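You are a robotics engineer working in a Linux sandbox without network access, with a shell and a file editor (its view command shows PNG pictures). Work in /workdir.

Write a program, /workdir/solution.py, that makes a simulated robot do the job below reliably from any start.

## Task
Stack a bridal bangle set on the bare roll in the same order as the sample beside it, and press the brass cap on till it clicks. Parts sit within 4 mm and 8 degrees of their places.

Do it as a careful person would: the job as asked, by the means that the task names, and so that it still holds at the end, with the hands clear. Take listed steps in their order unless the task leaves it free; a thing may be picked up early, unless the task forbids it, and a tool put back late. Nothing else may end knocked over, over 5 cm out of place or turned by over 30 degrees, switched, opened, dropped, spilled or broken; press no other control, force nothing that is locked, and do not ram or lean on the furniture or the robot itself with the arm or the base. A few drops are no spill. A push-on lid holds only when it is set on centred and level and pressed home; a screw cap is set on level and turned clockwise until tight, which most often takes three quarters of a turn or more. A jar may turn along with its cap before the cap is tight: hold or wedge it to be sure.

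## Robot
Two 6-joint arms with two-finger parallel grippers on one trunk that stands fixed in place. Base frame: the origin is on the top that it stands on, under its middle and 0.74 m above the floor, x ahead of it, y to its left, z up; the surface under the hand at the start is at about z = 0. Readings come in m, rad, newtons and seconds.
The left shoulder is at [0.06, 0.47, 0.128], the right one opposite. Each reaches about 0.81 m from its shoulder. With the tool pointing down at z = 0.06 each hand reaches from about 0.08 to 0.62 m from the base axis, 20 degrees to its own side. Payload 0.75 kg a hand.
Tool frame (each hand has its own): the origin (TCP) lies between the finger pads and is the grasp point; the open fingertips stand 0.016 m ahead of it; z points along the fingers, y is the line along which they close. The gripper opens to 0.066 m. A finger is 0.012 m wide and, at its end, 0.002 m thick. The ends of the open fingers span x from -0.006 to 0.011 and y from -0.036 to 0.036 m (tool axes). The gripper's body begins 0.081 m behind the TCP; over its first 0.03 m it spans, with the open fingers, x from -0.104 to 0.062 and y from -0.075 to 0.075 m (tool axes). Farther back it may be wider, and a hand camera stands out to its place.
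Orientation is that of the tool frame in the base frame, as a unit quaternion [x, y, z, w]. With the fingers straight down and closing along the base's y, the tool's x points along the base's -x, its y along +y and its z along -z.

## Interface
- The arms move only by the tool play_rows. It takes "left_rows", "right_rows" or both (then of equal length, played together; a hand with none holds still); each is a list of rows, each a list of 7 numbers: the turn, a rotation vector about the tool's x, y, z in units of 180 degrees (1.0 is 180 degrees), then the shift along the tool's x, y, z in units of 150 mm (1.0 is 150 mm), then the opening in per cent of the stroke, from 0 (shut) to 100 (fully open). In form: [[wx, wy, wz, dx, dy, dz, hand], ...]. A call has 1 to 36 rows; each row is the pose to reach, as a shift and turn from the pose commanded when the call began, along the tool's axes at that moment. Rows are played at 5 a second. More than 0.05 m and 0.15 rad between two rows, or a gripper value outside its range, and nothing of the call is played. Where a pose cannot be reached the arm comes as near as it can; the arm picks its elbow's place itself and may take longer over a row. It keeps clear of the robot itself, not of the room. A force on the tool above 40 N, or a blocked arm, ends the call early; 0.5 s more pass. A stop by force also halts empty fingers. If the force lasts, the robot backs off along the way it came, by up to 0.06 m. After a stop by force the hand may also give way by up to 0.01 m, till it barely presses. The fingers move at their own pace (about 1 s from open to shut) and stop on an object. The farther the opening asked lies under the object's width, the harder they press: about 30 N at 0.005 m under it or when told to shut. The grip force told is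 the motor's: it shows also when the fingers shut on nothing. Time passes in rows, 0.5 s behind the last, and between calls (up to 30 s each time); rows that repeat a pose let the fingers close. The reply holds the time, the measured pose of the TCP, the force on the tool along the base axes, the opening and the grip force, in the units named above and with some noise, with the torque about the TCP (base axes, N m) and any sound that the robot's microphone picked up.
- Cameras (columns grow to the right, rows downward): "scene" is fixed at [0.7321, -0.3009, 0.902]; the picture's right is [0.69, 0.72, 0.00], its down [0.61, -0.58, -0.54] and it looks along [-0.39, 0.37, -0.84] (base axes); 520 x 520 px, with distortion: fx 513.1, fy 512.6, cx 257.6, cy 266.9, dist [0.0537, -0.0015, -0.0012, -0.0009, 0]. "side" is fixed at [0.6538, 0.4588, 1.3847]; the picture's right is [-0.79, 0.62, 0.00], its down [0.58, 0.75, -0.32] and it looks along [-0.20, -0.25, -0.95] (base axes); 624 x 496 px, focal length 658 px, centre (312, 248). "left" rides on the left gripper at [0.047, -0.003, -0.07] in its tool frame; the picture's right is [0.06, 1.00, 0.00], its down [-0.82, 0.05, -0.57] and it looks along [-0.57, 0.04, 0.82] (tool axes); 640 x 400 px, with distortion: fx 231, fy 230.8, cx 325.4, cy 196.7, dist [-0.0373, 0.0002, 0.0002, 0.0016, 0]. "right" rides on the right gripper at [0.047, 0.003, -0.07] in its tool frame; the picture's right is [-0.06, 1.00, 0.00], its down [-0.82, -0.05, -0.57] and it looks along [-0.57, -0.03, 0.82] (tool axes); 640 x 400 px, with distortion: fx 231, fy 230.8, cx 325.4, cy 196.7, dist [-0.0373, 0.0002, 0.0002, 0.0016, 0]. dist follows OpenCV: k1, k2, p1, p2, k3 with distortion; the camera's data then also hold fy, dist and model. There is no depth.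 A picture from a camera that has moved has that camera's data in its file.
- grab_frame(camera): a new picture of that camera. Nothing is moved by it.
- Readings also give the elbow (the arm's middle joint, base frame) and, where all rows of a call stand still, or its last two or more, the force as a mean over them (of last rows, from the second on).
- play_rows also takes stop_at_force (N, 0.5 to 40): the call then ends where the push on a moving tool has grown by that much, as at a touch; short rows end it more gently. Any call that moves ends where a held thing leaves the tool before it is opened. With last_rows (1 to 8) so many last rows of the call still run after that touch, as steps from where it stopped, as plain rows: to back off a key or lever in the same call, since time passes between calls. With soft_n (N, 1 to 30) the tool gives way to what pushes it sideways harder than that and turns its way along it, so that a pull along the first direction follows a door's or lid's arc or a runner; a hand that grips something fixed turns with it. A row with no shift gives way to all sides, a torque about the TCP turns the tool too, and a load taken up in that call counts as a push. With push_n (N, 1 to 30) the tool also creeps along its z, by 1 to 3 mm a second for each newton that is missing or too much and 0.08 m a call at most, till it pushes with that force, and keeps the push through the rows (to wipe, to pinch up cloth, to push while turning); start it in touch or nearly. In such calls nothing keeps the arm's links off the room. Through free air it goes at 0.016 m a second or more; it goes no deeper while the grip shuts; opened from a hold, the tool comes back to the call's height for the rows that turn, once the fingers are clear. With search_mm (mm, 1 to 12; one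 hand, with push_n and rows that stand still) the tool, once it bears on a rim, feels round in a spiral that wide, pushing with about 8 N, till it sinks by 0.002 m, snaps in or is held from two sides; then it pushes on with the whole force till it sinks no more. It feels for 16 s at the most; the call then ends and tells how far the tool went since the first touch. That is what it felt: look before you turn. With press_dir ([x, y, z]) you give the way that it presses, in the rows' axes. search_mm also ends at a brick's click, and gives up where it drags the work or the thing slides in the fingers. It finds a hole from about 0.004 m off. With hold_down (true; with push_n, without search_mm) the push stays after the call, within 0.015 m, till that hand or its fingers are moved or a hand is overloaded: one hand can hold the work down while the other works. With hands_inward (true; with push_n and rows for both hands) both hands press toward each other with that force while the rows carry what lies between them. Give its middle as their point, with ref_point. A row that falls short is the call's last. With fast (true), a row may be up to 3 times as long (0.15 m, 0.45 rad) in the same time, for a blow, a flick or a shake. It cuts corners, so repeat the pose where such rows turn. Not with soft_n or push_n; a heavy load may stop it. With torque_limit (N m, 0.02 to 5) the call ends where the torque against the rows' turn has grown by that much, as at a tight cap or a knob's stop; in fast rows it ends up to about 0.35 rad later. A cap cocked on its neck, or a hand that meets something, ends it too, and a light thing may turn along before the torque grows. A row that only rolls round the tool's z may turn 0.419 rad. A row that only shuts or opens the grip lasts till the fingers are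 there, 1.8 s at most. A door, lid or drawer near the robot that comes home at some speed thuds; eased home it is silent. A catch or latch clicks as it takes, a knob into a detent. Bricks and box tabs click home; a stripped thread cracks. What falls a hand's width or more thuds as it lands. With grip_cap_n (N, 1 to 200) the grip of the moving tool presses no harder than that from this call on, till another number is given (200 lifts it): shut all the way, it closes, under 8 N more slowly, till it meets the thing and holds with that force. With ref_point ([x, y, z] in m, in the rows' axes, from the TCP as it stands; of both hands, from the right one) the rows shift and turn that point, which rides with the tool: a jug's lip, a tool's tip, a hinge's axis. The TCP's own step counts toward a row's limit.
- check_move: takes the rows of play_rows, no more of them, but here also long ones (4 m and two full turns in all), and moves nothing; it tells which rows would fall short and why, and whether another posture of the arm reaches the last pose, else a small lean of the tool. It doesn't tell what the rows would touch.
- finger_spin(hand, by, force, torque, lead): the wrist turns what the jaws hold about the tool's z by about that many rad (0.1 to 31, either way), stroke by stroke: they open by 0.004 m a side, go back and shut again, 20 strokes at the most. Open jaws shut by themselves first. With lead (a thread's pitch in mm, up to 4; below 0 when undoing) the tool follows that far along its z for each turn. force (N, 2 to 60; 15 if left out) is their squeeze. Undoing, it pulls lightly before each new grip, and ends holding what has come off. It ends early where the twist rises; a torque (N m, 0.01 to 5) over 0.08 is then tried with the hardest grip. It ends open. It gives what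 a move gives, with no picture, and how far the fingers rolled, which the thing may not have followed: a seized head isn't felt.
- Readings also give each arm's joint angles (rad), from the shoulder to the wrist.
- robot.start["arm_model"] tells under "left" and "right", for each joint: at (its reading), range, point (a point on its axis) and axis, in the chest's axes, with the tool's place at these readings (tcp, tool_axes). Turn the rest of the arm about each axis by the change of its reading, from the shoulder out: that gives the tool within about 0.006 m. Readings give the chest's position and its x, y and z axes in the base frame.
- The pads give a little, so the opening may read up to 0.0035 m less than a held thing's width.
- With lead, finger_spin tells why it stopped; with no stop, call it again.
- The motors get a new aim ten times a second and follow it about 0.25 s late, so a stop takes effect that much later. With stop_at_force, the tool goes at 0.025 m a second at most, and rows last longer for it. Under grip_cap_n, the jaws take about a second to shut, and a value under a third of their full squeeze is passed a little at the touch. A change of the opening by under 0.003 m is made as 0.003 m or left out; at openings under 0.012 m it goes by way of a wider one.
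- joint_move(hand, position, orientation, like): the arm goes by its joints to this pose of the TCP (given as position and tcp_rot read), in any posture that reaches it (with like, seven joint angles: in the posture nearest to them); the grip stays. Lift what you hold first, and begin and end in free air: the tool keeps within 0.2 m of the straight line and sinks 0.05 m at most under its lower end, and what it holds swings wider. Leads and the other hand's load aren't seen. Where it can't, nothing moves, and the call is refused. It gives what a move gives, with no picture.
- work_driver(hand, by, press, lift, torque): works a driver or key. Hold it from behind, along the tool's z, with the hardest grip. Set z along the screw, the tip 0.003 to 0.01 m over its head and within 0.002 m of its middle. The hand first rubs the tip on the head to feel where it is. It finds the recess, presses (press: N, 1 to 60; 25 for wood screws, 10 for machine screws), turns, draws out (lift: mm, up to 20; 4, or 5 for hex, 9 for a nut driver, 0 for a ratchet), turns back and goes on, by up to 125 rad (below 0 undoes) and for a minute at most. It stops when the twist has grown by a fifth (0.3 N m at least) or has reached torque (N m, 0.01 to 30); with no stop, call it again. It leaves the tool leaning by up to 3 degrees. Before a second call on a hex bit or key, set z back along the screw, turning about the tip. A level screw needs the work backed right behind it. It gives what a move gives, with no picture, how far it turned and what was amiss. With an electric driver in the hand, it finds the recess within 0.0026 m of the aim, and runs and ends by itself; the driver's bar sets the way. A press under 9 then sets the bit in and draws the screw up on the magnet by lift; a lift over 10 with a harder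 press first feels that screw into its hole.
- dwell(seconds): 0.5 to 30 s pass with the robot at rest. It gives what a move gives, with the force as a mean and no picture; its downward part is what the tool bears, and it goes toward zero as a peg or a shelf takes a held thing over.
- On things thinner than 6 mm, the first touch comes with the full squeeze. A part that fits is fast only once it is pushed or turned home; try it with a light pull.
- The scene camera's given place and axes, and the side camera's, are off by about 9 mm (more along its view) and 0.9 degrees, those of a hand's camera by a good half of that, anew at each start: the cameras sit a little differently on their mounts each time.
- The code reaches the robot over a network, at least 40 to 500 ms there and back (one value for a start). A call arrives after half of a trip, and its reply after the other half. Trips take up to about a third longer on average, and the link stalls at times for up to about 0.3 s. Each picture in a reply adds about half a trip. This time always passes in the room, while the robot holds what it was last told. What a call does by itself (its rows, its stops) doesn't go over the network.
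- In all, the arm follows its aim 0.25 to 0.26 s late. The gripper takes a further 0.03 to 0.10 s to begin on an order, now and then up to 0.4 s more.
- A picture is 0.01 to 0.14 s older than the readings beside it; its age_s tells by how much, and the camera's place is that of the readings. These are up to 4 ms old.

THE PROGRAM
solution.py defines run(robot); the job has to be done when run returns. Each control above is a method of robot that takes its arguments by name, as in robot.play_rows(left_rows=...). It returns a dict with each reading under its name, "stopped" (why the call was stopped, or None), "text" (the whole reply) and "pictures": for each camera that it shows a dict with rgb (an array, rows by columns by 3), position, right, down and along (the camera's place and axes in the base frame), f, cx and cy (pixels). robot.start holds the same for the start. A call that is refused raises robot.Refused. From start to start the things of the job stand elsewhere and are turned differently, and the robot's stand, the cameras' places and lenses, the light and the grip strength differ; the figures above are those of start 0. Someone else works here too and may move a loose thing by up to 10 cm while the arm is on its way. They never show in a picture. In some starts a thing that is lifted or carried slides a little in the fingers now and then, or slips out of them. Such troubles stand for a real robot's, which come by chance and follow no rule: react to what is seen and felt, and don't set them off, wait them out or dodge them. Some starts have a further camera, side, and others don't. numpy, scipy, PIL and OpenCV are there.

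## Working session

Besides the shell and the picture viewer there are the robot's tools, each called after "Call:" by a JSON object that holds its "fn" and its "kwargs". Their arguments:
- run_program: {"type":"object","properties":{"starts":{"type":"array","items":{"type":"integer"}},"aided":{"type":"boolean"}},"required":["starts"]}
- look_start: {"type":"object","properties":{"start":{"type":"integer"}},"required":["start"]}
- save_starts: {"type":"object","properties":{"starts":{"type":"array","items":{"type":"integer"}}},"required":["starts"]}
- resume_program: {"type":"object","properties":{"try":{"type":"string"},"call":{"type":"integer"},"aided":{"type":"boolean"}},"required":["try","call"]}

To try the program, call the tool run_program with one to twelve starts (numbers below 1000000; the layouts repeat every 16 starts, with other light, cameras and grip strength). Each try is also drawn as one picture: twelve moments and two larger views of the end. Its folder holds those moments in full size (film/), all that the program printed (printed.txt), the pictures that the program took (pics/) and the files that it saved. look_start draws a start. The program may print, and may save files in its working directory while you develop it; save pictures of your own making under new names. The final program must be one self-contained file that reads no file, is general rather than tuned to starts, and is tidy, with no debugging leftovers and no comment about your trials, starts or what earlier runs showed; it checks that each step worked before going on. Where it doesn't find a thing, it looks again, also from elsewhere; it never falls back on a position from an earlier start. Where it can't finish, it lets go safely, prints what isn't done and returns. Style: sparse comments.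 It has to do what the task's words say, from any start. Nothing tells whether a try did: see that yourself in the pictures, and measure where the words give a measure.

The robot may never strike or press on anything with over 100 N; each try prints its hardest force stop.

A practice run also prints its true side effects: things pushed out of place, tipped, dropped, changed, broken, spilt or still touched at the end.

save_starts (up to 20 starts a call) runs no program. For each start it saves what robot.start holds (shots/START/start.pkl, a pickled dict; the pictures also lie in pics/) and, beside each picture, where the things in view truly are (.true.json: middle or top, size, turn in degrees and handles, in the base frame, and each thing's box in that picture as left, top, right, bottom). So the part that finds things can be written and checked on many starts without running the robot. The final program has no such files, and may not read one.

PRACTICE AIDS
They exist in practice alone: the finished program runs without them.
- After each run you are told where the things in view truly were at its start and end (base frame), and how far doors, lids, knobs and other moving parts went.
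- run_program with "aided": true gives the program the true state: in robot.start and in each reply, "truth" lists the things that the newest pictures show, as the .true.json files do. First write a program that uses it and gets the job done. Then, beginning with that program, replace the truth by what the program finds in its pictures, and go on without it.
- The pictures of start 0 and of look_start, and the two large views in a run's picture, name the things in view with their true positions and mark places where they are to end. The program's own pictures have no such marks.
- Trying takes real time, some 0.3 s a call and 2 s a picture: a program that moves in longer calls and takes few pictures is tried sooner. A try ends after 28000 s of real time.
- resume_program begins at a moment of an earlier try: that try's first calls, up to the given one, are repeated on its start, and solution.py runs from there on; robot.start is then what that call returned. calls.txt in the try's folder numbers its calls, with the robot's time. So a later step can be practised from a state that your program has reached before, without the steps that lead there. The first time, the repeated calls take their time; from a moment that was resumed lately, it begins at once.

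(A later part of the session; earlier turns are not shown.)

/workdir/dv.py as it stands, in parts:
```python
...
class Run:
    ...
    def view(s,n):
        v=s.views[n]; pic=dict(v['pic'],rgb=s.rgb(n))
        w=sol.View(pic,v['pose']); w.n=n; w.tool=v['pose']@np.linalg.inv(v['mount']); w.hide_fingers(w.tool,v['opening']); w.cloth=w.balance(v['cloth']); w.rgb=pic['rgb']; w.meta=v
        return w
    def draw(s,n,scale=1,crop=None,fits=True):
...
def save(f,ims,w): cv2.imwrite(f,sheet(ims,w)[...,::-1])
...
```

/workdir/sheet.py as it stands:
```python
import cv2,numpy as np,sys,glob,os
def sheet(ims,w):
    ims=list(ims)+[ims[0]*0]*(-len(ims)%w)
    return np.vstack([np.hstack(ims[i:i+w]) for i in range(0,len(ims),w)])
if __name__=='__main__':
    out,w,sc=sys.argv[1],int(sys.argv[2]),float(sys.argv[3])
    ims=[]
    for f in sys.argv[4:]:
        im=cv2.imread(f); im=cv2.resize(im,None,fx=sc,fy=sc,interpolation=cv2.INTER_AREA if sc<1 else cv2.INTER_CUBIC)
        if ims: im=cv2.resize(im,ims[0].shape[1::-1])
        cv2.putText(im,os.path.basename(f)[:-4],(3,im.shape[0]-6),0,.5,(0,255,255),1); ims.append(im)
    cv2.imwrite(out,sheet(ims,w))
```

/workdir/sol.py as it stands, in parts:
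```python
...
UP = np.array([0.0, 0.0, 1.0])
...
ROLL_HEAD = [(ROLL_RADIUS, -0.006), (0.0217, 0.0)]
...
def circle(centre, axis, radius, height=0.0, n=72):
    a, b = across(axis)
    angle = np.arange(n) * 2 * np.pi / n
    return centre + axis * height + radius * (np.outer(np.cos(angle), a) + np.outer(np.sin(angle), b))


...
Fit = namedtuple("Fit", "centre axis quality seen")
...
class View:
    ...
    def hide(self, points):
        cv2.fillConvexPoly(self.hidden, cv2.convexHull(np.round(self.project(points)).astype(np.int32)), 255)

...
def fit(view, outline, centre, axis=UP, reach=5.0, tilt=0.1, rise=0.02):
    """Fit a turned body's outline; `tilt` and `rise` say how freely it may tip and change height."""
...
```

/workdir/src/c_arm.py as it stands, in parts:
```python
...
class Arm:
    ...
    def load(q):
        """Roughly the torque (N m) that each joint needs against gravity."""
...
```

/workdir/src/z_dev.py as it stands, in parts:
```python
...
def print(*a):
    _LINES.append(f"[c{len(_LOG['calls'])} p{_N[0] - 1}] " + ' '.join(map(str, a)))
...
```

```bash
cd /workdir && grep -h "perched" runs/014_start3[2-6]/dev.txt runs/014_start39/dev.txt | cut -c1-190; echo; grep -h perched runs/014_start37/dev.txt | head -7| cut -c1-190; echo ==33; grep -n "" runs/014_start33/dev.txt | awk -F'[][ ]' '{print}' | grep -E "\[c(2[01][0-9]|22[0-9]|3[4-9][0-9]|40[0-9]) " | cut -d: -f2- | cut -c1-170
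```

```text
[c184 p68] perched black False [ 11.7054 -13.6235 -39.5595] [ 0.1545 -0.1981  0.9679] 0.42 1.0 []
[c235 p85] perched black False [  3.7382  -7.6864 -18.978 ] [ 0.0831 -0.4441  0.8921] 0.64 1.0 [('studded black bangle', [5.0, -4.0, -9.0], 20)]
[c230 p86] perched green True [-1.2135  5.0146 -8.3366] [-0.1485  0.5396  0.8287] 0.91 1.0 [('green bangle', [2.0, 4.0, -8.0], 33)]
[c278 p103] perched red True [-1.7297  3.7772 -9.2778] [-0.0663  0.2461  0.967 ] 0.86 1.0 [('red bangle', [2.0, 3.0, -9.0], 21)]
[c348 p127] perched red True [ -1.1865 -15.9128 -12.7315] [-0.0352 -0.8077  0.5886] 0.75 1.0 [('red bangle', [1.0, -16.0, -9.0], 54)]
[c403 p146] perched white False [-6.2944 -4.1172 -7.6435] [-0.469  -0.3777  0.7984] 0.53 0.9 [('carved white bangle', [-14.0, 5.0, -11.0], 53)]
[c128 p50] perched white False [  7.2608  16.9258 -38.0153] [-0.0188  0.3131  0.9495] 0.49 1.0 []
[c183 p71] perched green False [  6.1759  16.4957 -36.4948] [-0.0513  0.2902  0.9556] 0.47 1.0 []
[c212 p81] perched green False [ -1.837   -8.5646 -23.0292] [-0.2322 -0.3311  0.9146] 0.42 1.0 []
[c219 p79] perched black False [  8.8258  -6.7117 -18.4183] [ 0.2107 -0.3693  0.9051] 0.43 1.0 []
[c340 p119] perched red False [ -2.315   -4.4629 -16.4789] [-0.381  -0.5611  0.7349] 0.57 0.81 []
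[c389 p136] perched gold True [  1.6051  -1.3937 -23.1644] [-0.2551  0.2224  0.941 ] 0.61 1.0 [('red bangle', [1.0, -2.0, -18.0], 180)]
[c406 p143] perched gold True [ 0.3029  1.2286 -7.7315] [-0.0975  0.265   0.9593] 0.59 1.0 [('red bangle', [1.0, -2.0, -18.0], 180)]
[c456 p160] perched cap True [-0.6694 -0.1341  8.8188] [-0.0001  0.0049  1.    ] 0.97 1.0 [('beaded gold bangle', [-1.0, -1.0, -8.0], 180), ('red bangle', [1.0, -3.0, -18.0], 180), ('brass r
[c484 p170] perched cap False [-1.1831  1.737  -3.7388] [ 0.0656 -0.0815  0.9945] 0.78 1.0 [('beaded gold bangle', [-1.0, -0.0, -9.0], 180), ('red bangle', [1.0, -2.0, -19.0], 180)]
[c501 p177] perched cap False [ 0.9731 -0.9674 -7.8052] [ 0.0763 -0.124   0.9893] 0.75 1.0 [('beaded gold bangle', [-1.0, -0.0, -9.0], 180), ('red bangle', [1.0, -2.0, -19.0], 180)]
[c168 p66] perched black False [  9.6821 -17.8554 -36.264 ] [ 0.0602 -0.2742  0.9598] 0.5 1.0 []
[c336 p126] perched cap True [-0.7078  0.6217  7.961 ] [-0.0041  0.0036  1.    ] 0.97 1.0 [('brass roll cap', [-0.0, -4.0, 14.0], 0)]
[c363 p136] perched cap False [-2.9975  3.4253 -4.8813] [-0.3616  0.5224  0.7722] 0.92 1.0 []
[c85 p35] perched gold True [  8.2374 -16.0331 -37.3074] [ 0.2208 -0.2763  0.9354] 0.41 1.0 []
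[c233 p87] perched black False [  4.829    7.6607 -29.8175] [0.02   0.0793 0.9967] 0.47 1.0 []
[c387 p141] perched cap True [-1.5938 -0.0702  6.3093] [-0.0063  0.0018  1.    ] 0.99 1.0 [('beaded gold bangle', [1.0, 1.0, -9.0], 180), ('brass roll cap', [1.0, 1.0, 14.0], 0)]
[c414 p151] perched cap False [-2.1822 -2.3224 -5.2879] [-0.0574 -0.1159  0.9916] 0.97 1.0 [('beaded gold bangle', [1.0, 2.0, -10.0], 180)]

[c115 p44] perched white False [ 10.3402 -14.7121 -37.9257] [ 0.075  -0.2905  0.9539] 0.52 1.0 []
[c142 p54] perched white False [ 10.6519 -15.4363 -38.8412] [ 0.0496 -0.2863  0.9569] 0.55 1.0 []
[c297 p106] perched red False [ -0.3785   3.8054 -15.749 ] [0.0164 0.3957 0.9182] 0.53 1.0 []
[c351 p127] perched white True [12.1532  9.3437 -9.4786] [0.5948 0.5185 0.6143] 1.0 1.0 [('carved white bangle', [10.0, 9.0, -9.0], 127)]
[c400 p144] perched red False [ -0.4619   3.0882 -16.8779] [0.0249 0.5364 0.8436] 0.66 1.0 [('carved white bangle', [-3.0, -2.0, -27.0], 180)]
[c470 p168] perched cap False [-4.5295  4.9881 -1.4027] [-0.1116  0.3954  0.9117] 0.82 1.0 [('red bangle', [-3.0, -1.0, -20.0], 180), ('carved white bangle', [-2.0, -2.0, -29.0], 180)]
[c483 p173] perched cap False [-3.3868  4.0954 -2.6644] [-0.0656  0.2781  0.9583] 0.89 1.0 [('red bangle', [-3.0, -1.0, -20.0], 180), ('carved white bangle', [-2.0, -2.0, -29.0], 180)]
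==33
[c200 p76] sight green [-0.0444 -0.1951 -0.799 ] [0.364  0.2671 0.0129] [ 0.0228 -0.0073  0.9997] 0.83 1.0
[c202 p76] gripped 0.0592 20.6 [-0.2312  1.6624 -0.4464] 10.1
[c204 p77] held green 0.0592 [-0.2565  0.0574  0.2596] [ 0.1823 -1.3204 -0.0446] 0.96 0.88
[c206 p78] held green 0.0592 [ 0.1765  0.0257 -0.0324] [-0.3753 -0.2854  0.0818] 0.85 0.88
[c206 p78] roll [-0.9415  1.5243 -0.9387] [0.3137 0.0245 0.1364] 0.77 0.8
[c208 p79] held green 0.0592 [ 0.2173 -0.0354 -0.4505] [ 0.0484  0.4151 -0.0119] 0.85 0.87
[c208 p79] roll [ 0.3113 -0.1061 -0.4492] [0.314  0.0244 0.1359] 0.86 0.79
[c210 p80] held green 0.0592 [-0.666 -0.009 -1.011] [-0.1893  5.5306  0.0277] 0.76 0.66
[c210 p80] entered [-0.679  -1.0544 -4.6419] [ 0.0473 -0.0803  0.9957] 3.5
[c210 p80] AGAIN
[c213 p81] held green 0.0592 [-4.926   0.5857  5.0134] [ 0.4805  1.7542 -0.1679] 0.84 0.66
[c213 p81] entered [ 3.1941 -5.064  -9.1482] [ 0.0231 -0.0241  0.9994] 3.5
[c213 p81] AGAIN
[c216 p82] held green 0.0592 [0.7277 0.0203 1.7242] [ 0.4368 -6.0531 -0.1771] 0.82 0.73
[c216 p82] entered [ 0.0472 -0.3452 -4.1976] [-0.0446  0.1043  0.9935] 5.6
[c216 p82] AGAIN
[c219 p83] held green 0.0592 [ 0.1588 -0.0621 -0.2209] [-0.1525 -1.8921  0.0156] 0.9 0.73
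[c219 p83] entered [ 0.3689 -0.9718 -5.4296] [-0.0229  0.0352  0.9991] 5.5
[c220 p83] down [ 1.53   -0.0276  4.0724] -0.043 [-0.3, 1.7, 8.6]
[c225 p84] roll [ 0.647  -0.7674  1.1187] [0.3146 0.0237 0.137 ] 0.68 1.0
[c225 p84] stack gorewhregrblbl 2.05 UNEXPECTED
[c228 p85] roll [-1.8641  1.5236  0.0339] [0.3128 0.0252 0.1371] 0.67 1.0
[c228 p85] stack gorewhregrblbl 4.27 UNEXPECTED
[c342 p125] stand [0.3128 0.0254 0.1375] 0.2987012987012987 0.12554112554112554
[c342 p125] stand [0.2438 0.1994 0.1375] 0.0 0.0
[c345 p126] roll [ 1.1194 -1.2199  0.2408] [0.3147 0.0236 0.1364] 0.72 1.0
[c345 p126] stack gorewhregrblblgrrewh 3.04 
[c348 p127] perched red True [ -1.1865 -15.9128 -12.7315] [-0.0352 -0.8077  0.5886] 0.75 1.0 [('red bangle', [1.0, -16.0, -9.0], 54)]
[c348 p127] plan red [0.3135 0.0077 0.1237] 0.44 right 0.32 -1.12
[c351 p128] sight red [ 1.2282 -0.7939  3.1115] [0.3147 0.0069 0.1268] [-0.0312 -0.8168  0.5761] 0.8 0.93
[c351 p128] plan red [0.3147 0.0069 0.1268] 0.45 right 0.32 -1.12
[c353 p129] sight red [-0.0577  0.1032 -0.0005] [0.3146 0.007  0.1268] [-0.0358 -0.8123  0.5821] 0.83 1.0
[c355 p129] gripped 0.0584 21.7 [ 0.9889  0.0791 -0.0376] -1.0
[c357 p130] held red 0.0584 [1.8119 0.1261 0.3623] [ 0.3467 -0.5952 -0.1149] 0.89 0.89
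[c360 p131] held red 0.0584 [ 0.024  -0.0031  0.052 ] [ 0.302  -0.1475 -0.0976] 0.91 0.89
[c360 p131] roll [-0.4149 -0.6925  0.5054] [0.3142 0.0229 0.1369] 0.55 0.59
[c366 p134] stand [0.314  0.0222 0.1375] 0.5108225108225108 0.2510822510822511
[c366 p134] stand [0.233  0.1962 0.1375] 0.07878787878787878 0.6
[c368 p135] held red 0.0584 [-0.0239 -0.0049  0.0598] [ 0.013  -0.0177 -0.0043] 0.92 0.89
[c368 p135] roll [ 0.0943  0.509  -0.0528] [0.3141 0.0227 0.1374] 0.6 0.59
[c370 p136] held red 0.0584 [-0.0206 -0.0482 -0.0775] [-0.2139  0.102   0.0691] 0.92 0.89
[c370 p136] roll [-0.1113 -0.478  -0.3314] [0.314  0.0222 0.1371] 0.59 0.58
[c373 p137] held red 0.0584 [ 0.0396 -0.0402 -1.3354] [-1.964   2.803   0.6501] 0.91 0.81
[c373 p137] entered [-0.9978  1.8306  7.0711] [ 0.0492 -0.002   0.9988] 6.0
[c373 p137] AGAIN
[c377 p138] held red 0.0584 [-0.021   0.0486 -0.5278] [-0.2182  3.0966 -0.0107] 0.93 0.8
[c377 p138] entered [-1.3519  2.5483  7.1719] [0.0182 0.0185 0.9997] 2.0
[c377 p138] AGAIN
[c381 p139] held red 0.0584 [-0.0663  0.0379 -0.6825] [ 0.0323  3.5258 -0.1348] 0.97 0.77
[c381 p139] entered [-0.2846  3.1664  7.8645] [0.0166 0.0297 0.9994] 2.1
[c381 p139] AGAIN
[c385 p140] held red 0.0584 [-0.0343  0.0413 -0.8366] [ 0.1058  4.9162 -0.219 ] 0.96 0.76
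[c385 p140] entered [-1.2482  2.971   7.4545] [0.0257 0.0537 0.9982] -2.3
[c385 p140] AGAIN
[c386 p140] Trying again: the red bangle caught on the roll's head.
[c393 p141] new red [ 0.3048 -0.0881  0.014 ] 0.98 0.16 <red bangle err [-1.2 -0.1  1. ] tilt 0>
[c395 p142] new gold [0.2352 0.2153 0.0162] 0.78 0.07 <carved white bangle err [ -65.8  187.3 -110.8] tilt 53>
[c397 p143] stand [0.3156 0.0252 0.1375] 0.4479768786127168 0.3786127167630058
[c397 p143] stand [0.2436 0.2022 0.1375] 0.0735930735930736 0.6147186147186147
[c399 p144] roll [-1.1014 -1.9211  0.2831] [0.3145 0.0233 0.1378] 0.66 1.0
[c399 p144] stack gorewhregrblblgrre 2.68 UNEXPECTED
[c401 p145] roll [ 0.6797 -0.3979  0.1131] [0.3152 0.0229 0.1379] 0.62 1.0
[c401 p145] stack gorewhregrblblgrre 3.11 UNEXPECTED
[c403 p146] perched white False [-6.2944 -4.1172 -7.6435] [-0.469  -0.3777  0.7984] 0.53 0.9 [('carved white bangle', [-14.0, 5.0, -11.0], 53)]
```

```bash
cd /workdir && grep -E "\[c(11[5-9]|1[23][0-9]|3[0-9][0-9]) " runs/014_start34/dev.txt | cut -c1-170; echo; grep -E "\[c(23[5-9]|24[0-9]|3[01][0-9]) " runs/014_start38/dev.txt | cut -c1-170
```

```text
[c115 p45] held white 0.0593 [-0.0179 -0.0209  0.0324] [ 0.0248  0.0469 -0.0059] 0.97 0.85
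[c115 p45] roll [-0.1031  0.1041 -0.0124] [ 0.316  -0.0257  0.1367] 0.85 0.83
[c116 p45] CHAOS white [-2.8333 -8.9559 29.7601]
[c117 p45] Trying again: chaos.
[c124 p48] stand [ 0.3194 -0.0228  0.1375] 0.8311688311688312 0.1645021645021645
[c124 p48] stand [0.2504 0.1332 0.1375] 0.1791907514450867 0.40173410404624277
[c126 p49] roll [-3.1685 -2.9257  0.0094] [ 0.3162 -0.0257  0.1375] 0.85 1.0
[c126 p49] stack gore 1.38 
[c128 p50] perched white False [  7.2608  16.9258 -38.0153] [-0.0188  0.3131  0.9495] 0.49 1.0 []
[c128 p50] plan white [0.3644 0.3324 0.0138] 0.05 left 0.24 -0.42
[c131 p51] sight white [ 0.0025 -0.0019 -0.0075] [0.3635 0.3331 0.0139] [ 0.0037 -0.0013  1.    ] 0.98 1.0
[c131 p51] plan white [0.3635 0.3331 0.0139] 0.05 left 0.24 -0.42
[c133 p52] sight white [-0.0289  0.3384 -0.3194] [0.3635 0.3335 0.0136] [0.0015 0.0022 1.    ] 0.97 1.0
[c135 p52] gripped 0.0591 32.5 [-0.3794 -0.2893  0.5118] 3.9
[c137 p53] held white 0.0591 [-0.0574  0.0483  1.2941] [ 0.127  -0.0859 -0.0311] 0.95 0.88
[c139 p54] held white 0.0591 [ 0.1628 -0.0644 -0.3402] [-0.0613  0.2812  0.0156] 0.98 0.87
[c139 p54] roll [-1.0872  0.2828 -0.4709] [ 0.3151 -0.0254  0.137 ] 0.79 0.77
[c300 p113] sight red [-0.1174  0.3292 -0.2339] [ 0.3521 -0.2538  0.0115] [0.002  0.0004 1.    ] 0.92 1.0
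[c302 p113] gripped 0.0578 32.4 [-0.4952  0.0454 -0.4283] 3.5
[c304 p114] held red 0.0578 [-1.1548  0.0212  0.1845] [ 0.1036 -0.4303 -0.0253] 0.98 0.82
[c306 p115] held red 0.0578 [ 0.0783 -0.0224 -0.0246] [-0.1689  0.0826  0.0402] 1.0 0.82
[c306 p115] roll [-0.0193  0.0028 -0.308 ] [ 0.316  -0.0258  0.137 ] 0.86 0.81
[c308 p116] held red 0.0578 [ 0.0616 -0.002  -0.0963] [ 0.0504  0.0908 -0.0121] 0.99 0.82
[c308 p116] roll [ 0.0933 -0.0648  0.1596] [ 0.3161 -0.0259  0.1371] 0.86 0.81
[c310 p117] held red 0.0578 [ 0.0512  0.0138 -0.136 ] [-0.0674  0.0998  0.0161] 0.98 0.65
[c310 p117] entered [ 0.4755 -1.1745 -5.608 ] [ 0.0017 -0.002   1.    ] 3.2
[c311 p117] down [-0.0809  0.259   0.9031] -0.035 [-0.3, 2.1, 3.9]
[c315 p118] roll [-0.0945  0.0395  0.2841] [ 0.316  -0.0258  0.1374] 0.77 1.0
[c315 p118] stack gorewhregrblblgrre 2.47 
[c353 p136] stand [ 0.3167 -0.0223  0.1375] 0.2723463687150838 0.4511173184357542
[c353 p136] stand [0.2447 0.1367 0.1375] 0.2010178117048346 0.48346055979643765
[c376 p147] new red [ 0.3215 -0.0117  0.0142] 0.75 0.06 <bare bangle roll err [  1.5  11.3 -63.8] tilt 0>
[c378 p148] new gold [ 0.3265 -0.015   0.018 ] 0.79 0.1 <bare bangle roll err [  6.5   8.  -60. ] tilt 0>
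[c394 p156] stand [ 0.3183 -0.0224  0.1375] 0.3107981220657277 0.4197183098591549
[c394 p156] stand [0.2433 0.1366 0.1375] 0.20569620253164558 0.4810126582278481
[c394 p156] Not done: no loose white bangle is to be seen. Still to go on the roll: white bangle, red bangle, gold bangle, brass cap.
[c395 p156] real 767 cpu 71

[c235 p88] CHAOS green [-1.987  15.2723 24.8542]
[c236 p88] Trying again: chaos.
[c239 p89] new green [0.3189 0.1503 0.0136] 0.98 0.16 <green bangle err [3.9 0.3 0.6] tilt 180>
[c243 p91] stand [0.3255 0.0693 0.1375] 0.6147186147186147 0.38095238095238093
[c243 p91] stand [0.2535 0.2223 0.1375] 0.23043478260869565 0.4608695652173913
[c246 p92] roll [ 1.8484  1.9629 -0.6296] [0.3273 0.0712 0.1369] 0.81 1.0
[c246 p92] stack gorewhre 1.61 
[c249 p93] perched green False [  5.4967  -8.9943 -28.6794] [ 0.1013 -0.1296  0.9864] 0.49 1.0 []
[c249 p93] plan green [0.3792 0.2861 0.0131] 0.48 left 0.24 -1.52
[c300 p110] held black 0.0588 [ 1.16   -0.0173 -0.9992] [-0.098   0.166   0.0614] 0.93 0.85
[c302 p111] held black 0.0588 [-0.0006  0.0648 -0.0567] [-0.1604 -0.0442  0.1013] 0.95 0.86
[c302 p111] roll [-0.858  -0.156  -0.3027] [0.3266 0.0713 0.1365] 0.96 0.2
[c304 p112] held black 0.0588 [ 0.0012 -0.0088 -0.0379] [ 0.0249  0.0398 -0.016 ] 0.97 0.86
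[c304 p112] roll [ 0.0066  0.0152 -0.5455] [0.3266 0.0713 0.1359] 0.92 0.41
[c306 p113] held black 0.0588 [ 0.1519  0.0073 -0.0144] [-0.0773  0.7482  0.0445] 0.93 0.7
[c306 p113] entered [-0.4943 -0.8509 -5.0077] [ 0.0093 -0.0047  0.9999] 3.8
[c307 p113] down [1.2221 0.4881 1.1251] -0.052 [2.2, -0.7, 4.2]
[c312 p114] roll [0.8825 0.4326 0.6832] [0.3275 0.0717 0.1366] 0.77 1.0
[c312 p114] stack gorewhregrblbl 2.12 
[c312 p114] Trying again: the green bangle cannot be reached.
[c318 p116] stand [0.2606 0.2228 0.1375] 0.07758620689655173 0.5948275862068966
```

```bash
cd /workdir && grep -l "left the tool" runs/0{0,10,11,12}*/dev.txt; python3 - <<'E'
import pickle,glob,numpy as np
for f in sorted(glob.glob('runs/01[0-2]*/dev.pkl')+glob.glob('runs/00*/dev.pkl')+glob.glob('runs/014*/dev.pkl')):
    L=pickle.load(open(f,'rb'))
    for i,(n,k,r) in enumerate(L['calls']):
        if r.get('stopped'):
            s=[x for x in k if x.endswith('_rows')][0][:-5]
            print(f[5:17],i,r['stopped'][:50],r[s+'_position'],r.get('heard'))
E
python3 dv.py 014_start33 3 2 200,0,450,220 78-83
```

```text
runs/011_start10/dev.txt
runs/012_start10/dev.txt
runs/012_start26/dev.txt
011_start10/ 92 stopped in row 7 (left hand): the held thing left  [0.326, 0.1466, 0.1533] None
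011_start10/ 94 stopped in row 13 (left hand): the force on the to [0.3955, 0.0745, 0.1518] None
011_start10/ 96 stopped in row 5 (left hand): the force on the too [0.3961, 0.0736, 0.1512] None
011_start10/ 98 stopped in row 11 (left hand): the arm was blocked [0.3904, 0.1649, 0.1577] None
012_start10/ 227 stopped in row 20 (left hand): the held thing left [0.3289, 0.1569, 0.1878] None
012_start26/ 319 stopped in row 6 (left hand): the held thing left  [0.4896, 0.1828, 0.0765] None
```

View /workdir/v/o.png

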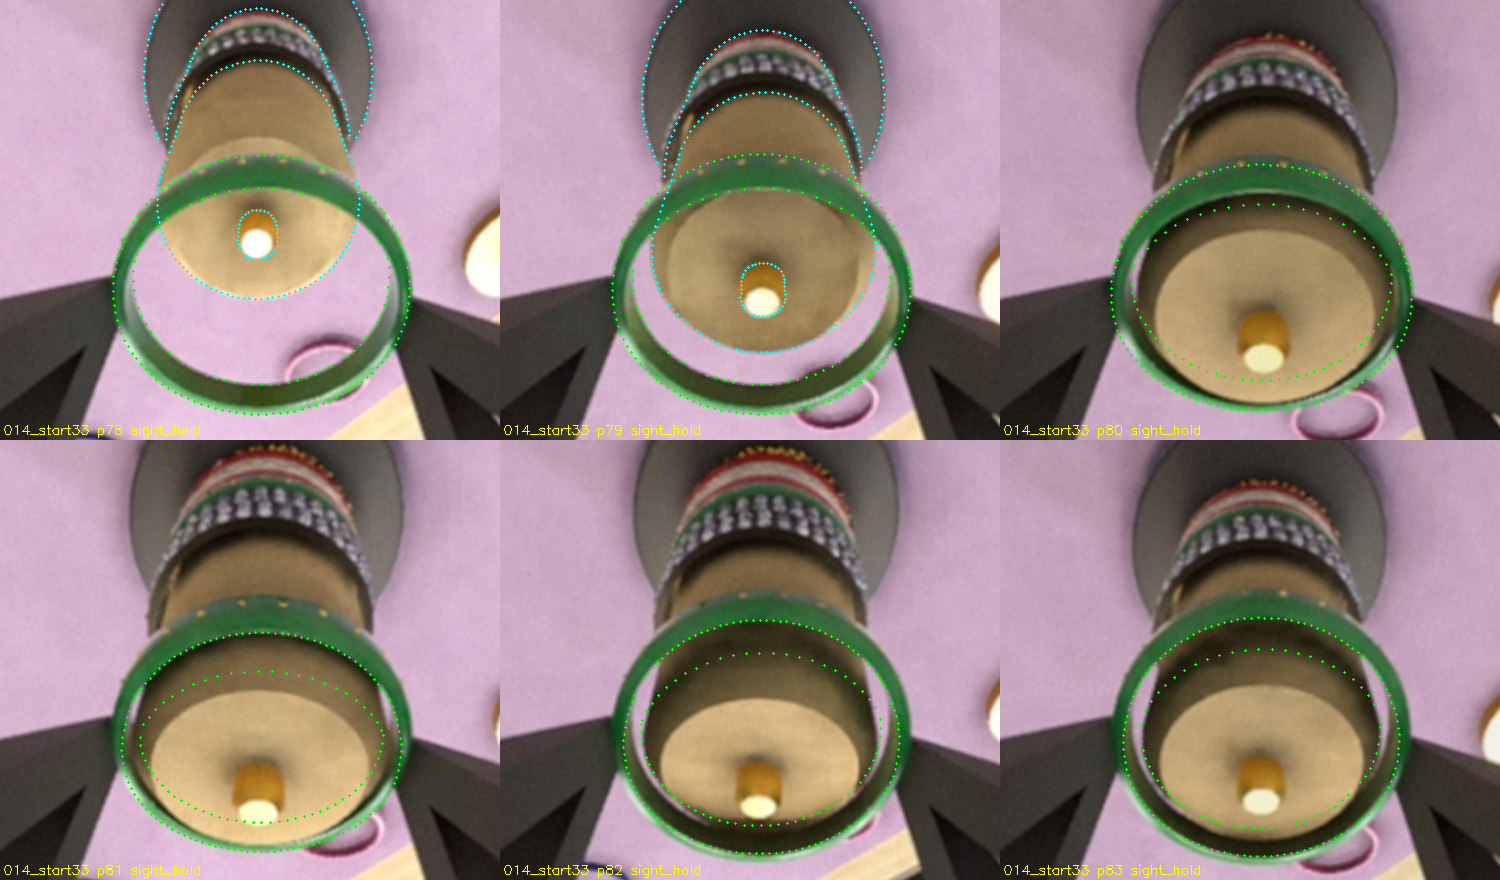

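```bash
cd /workdir && cat > t19.py <<'E'
from dv import *
from sol import *
from multiprocessing import Pool
def go(d):
    r=Run(d[5:]); out=[]
    lines=open(d+'/dev.txt').read().split('\n')
    ent={int(l.split()[1][1:-1]) for l in lines if ' entered ' in l}
    roll=None
    for f in r.log['fits']:
        if f['tag']=='sight_roll' and f['r'][2]>.55: roll=f['r'][0]
        if f['n'] in ent and f['tag']=='sight_hold':
            v=r.view(f['n']); v.hide(circle(roll,UP,*ROLL_HEAD[1])); kind=f['what'][1][0]
            res=[fit(v,partial(part_outline,kind),f['c0'],f['a0'],reach=x) for x in (2.5,4,8)]+[Fit(*f['r'])]
            out.append((d[5:],f['n'],kind,[(round(x.quality,2),round(float(norm(x.centre-f['c0'])*1e3),1),round(float(np.degrees(norm(x.axis-f['a0']))),1)) for x in res]))
    return out
if __name__=='__main__':
    R=sum(Pool(8).map(go,sorted(glob.glob('runs/01[2-4]_*'))),[])
    pickle.dump(R,open('t19.pkl','wb'))
    print(len(R),np.percentile([x[3][0][0] for x in R],[0,1,5,25,50]))
    for x in R:
        if max(y[2] for y in x[3])>2 or x[3][0][0]<.7: print(*x[:3],[tuple(map(float,y)) for y in x[3]])
E
nproc; OMP_NUM_THREADS=1 python3 t19.py
```

```text
2
220 [0.63   0.6819 0.77   0.87   0.92  ]
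012_start13 59 green [(0.66, 0.4, 0.2), (0.65, 0.4, 0.2), (0.65, 0.4, 0.3), (0.68, 0.2, 0.8)]
012_start13 80 green [(0.69, 0.1, 0.7), (0.71, 0.2, 0.6), (0.71, 0.2, 0.6), (0.71, 0.2, 0.6)]
012_start2 45 white [(0.92, 0.1, 2.9), (0.93, 0.1, 3.0), (0.93, 0.1, 2.9), (0.93, 0.1, 2.9)]
012_start20 52 red [(0.71, 1.3, 0.3), (0.74, 1.2, 0.4), (0.72, 1.1, 0.4), (0.91, 0.2, 2.3)]
013_start17 76 black [(0.88, 0.2, 5.2), (0.9, 0.2, 5.1), (0.92, 0.2, 5.1), (0.92, 0.2, 5.1)]
014_start33 80 green [(0.71, 0.2, 2.0), (0.72, 0.2, 1.9), (0.71, 0.3, 1.9), (0.76, 1.2, 5.5)]
014_start33 81 green [(0.73, 0.3, 0.4), (0.74, 0.2, 0.4), (0.75, 1.2, 3.7), (0.84, 7.1, 1.8)]
014_start33 82 green [(0.63, 4.1, 7.6), (0.82, 1.7, 5.9), (0.82, 1.9, 6.1), (0.82, 1.9, 6.1)]
014_start33 92 green [(0.68, 0.2, 0.3), (0.67, 0.2, 0.3), (0.67, 0.3, 0.1), (0.71, 0.2, 0.2)]
014_start33 137 red [(0.89, 1.3, 3.5), (0.89, 1.4, 3.5), (0.91, 1.3, 3.5), (0.91, 1.3, 3.5)]
014_start33 138 red [(0.92, 0.5, 3.1), (0.92, 0.6, 3.1), (0.93, 0.5, 3.1), (0.93, 0.5, 3.1)]
014_start33 139 red [(0.97, 0.7, 3.5), (0.97, 0.7, 3.5), (0.97, 0.7, 3.5), (0.97, 0.7, 3.5)]
014_start33 140 red [(0.94, 0.9, 4.9), (0.96, 0.9, 4.9), (0.96, 0.8, 4.9), (0.96, 0.8, 4.9)]
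014_start35 59 green [(0.77, 0.2, 0.6), (0.77, 0.2, 0.7), (0.76, 0.2, 0.7), (0.83, 1.1, 4.4)]
014_start35 60 green [(0.7, 0.1, 1.2), (0.69, 0.1, 1.2), (0.84, 0.9, 3.9), (0.84, 0.9, 3.9)]
```

```bash
cd /workdir && python3 - <<'E'
from dv import *
ims=[]
for s,n in ((32,85),(33,146),(35,136),(35,143),(33,127),(37,144),(36,136),(39,151)):
    ims.append(Run(f'014_start{s}').draw(n,1.8,(210,0,440,200)))
save('v/o1.png',ims,4)
ims=[]
for s,ns in ((36,(132,134)),(34,(47,128)),(38,(89,)),(37,(164,))):
    r=Run(f'014_start{s}')
    ims+=[r.draw(n,1) for n in ns]
save('v/o2.png',ims,2)
E
```

```text
(no output)
```

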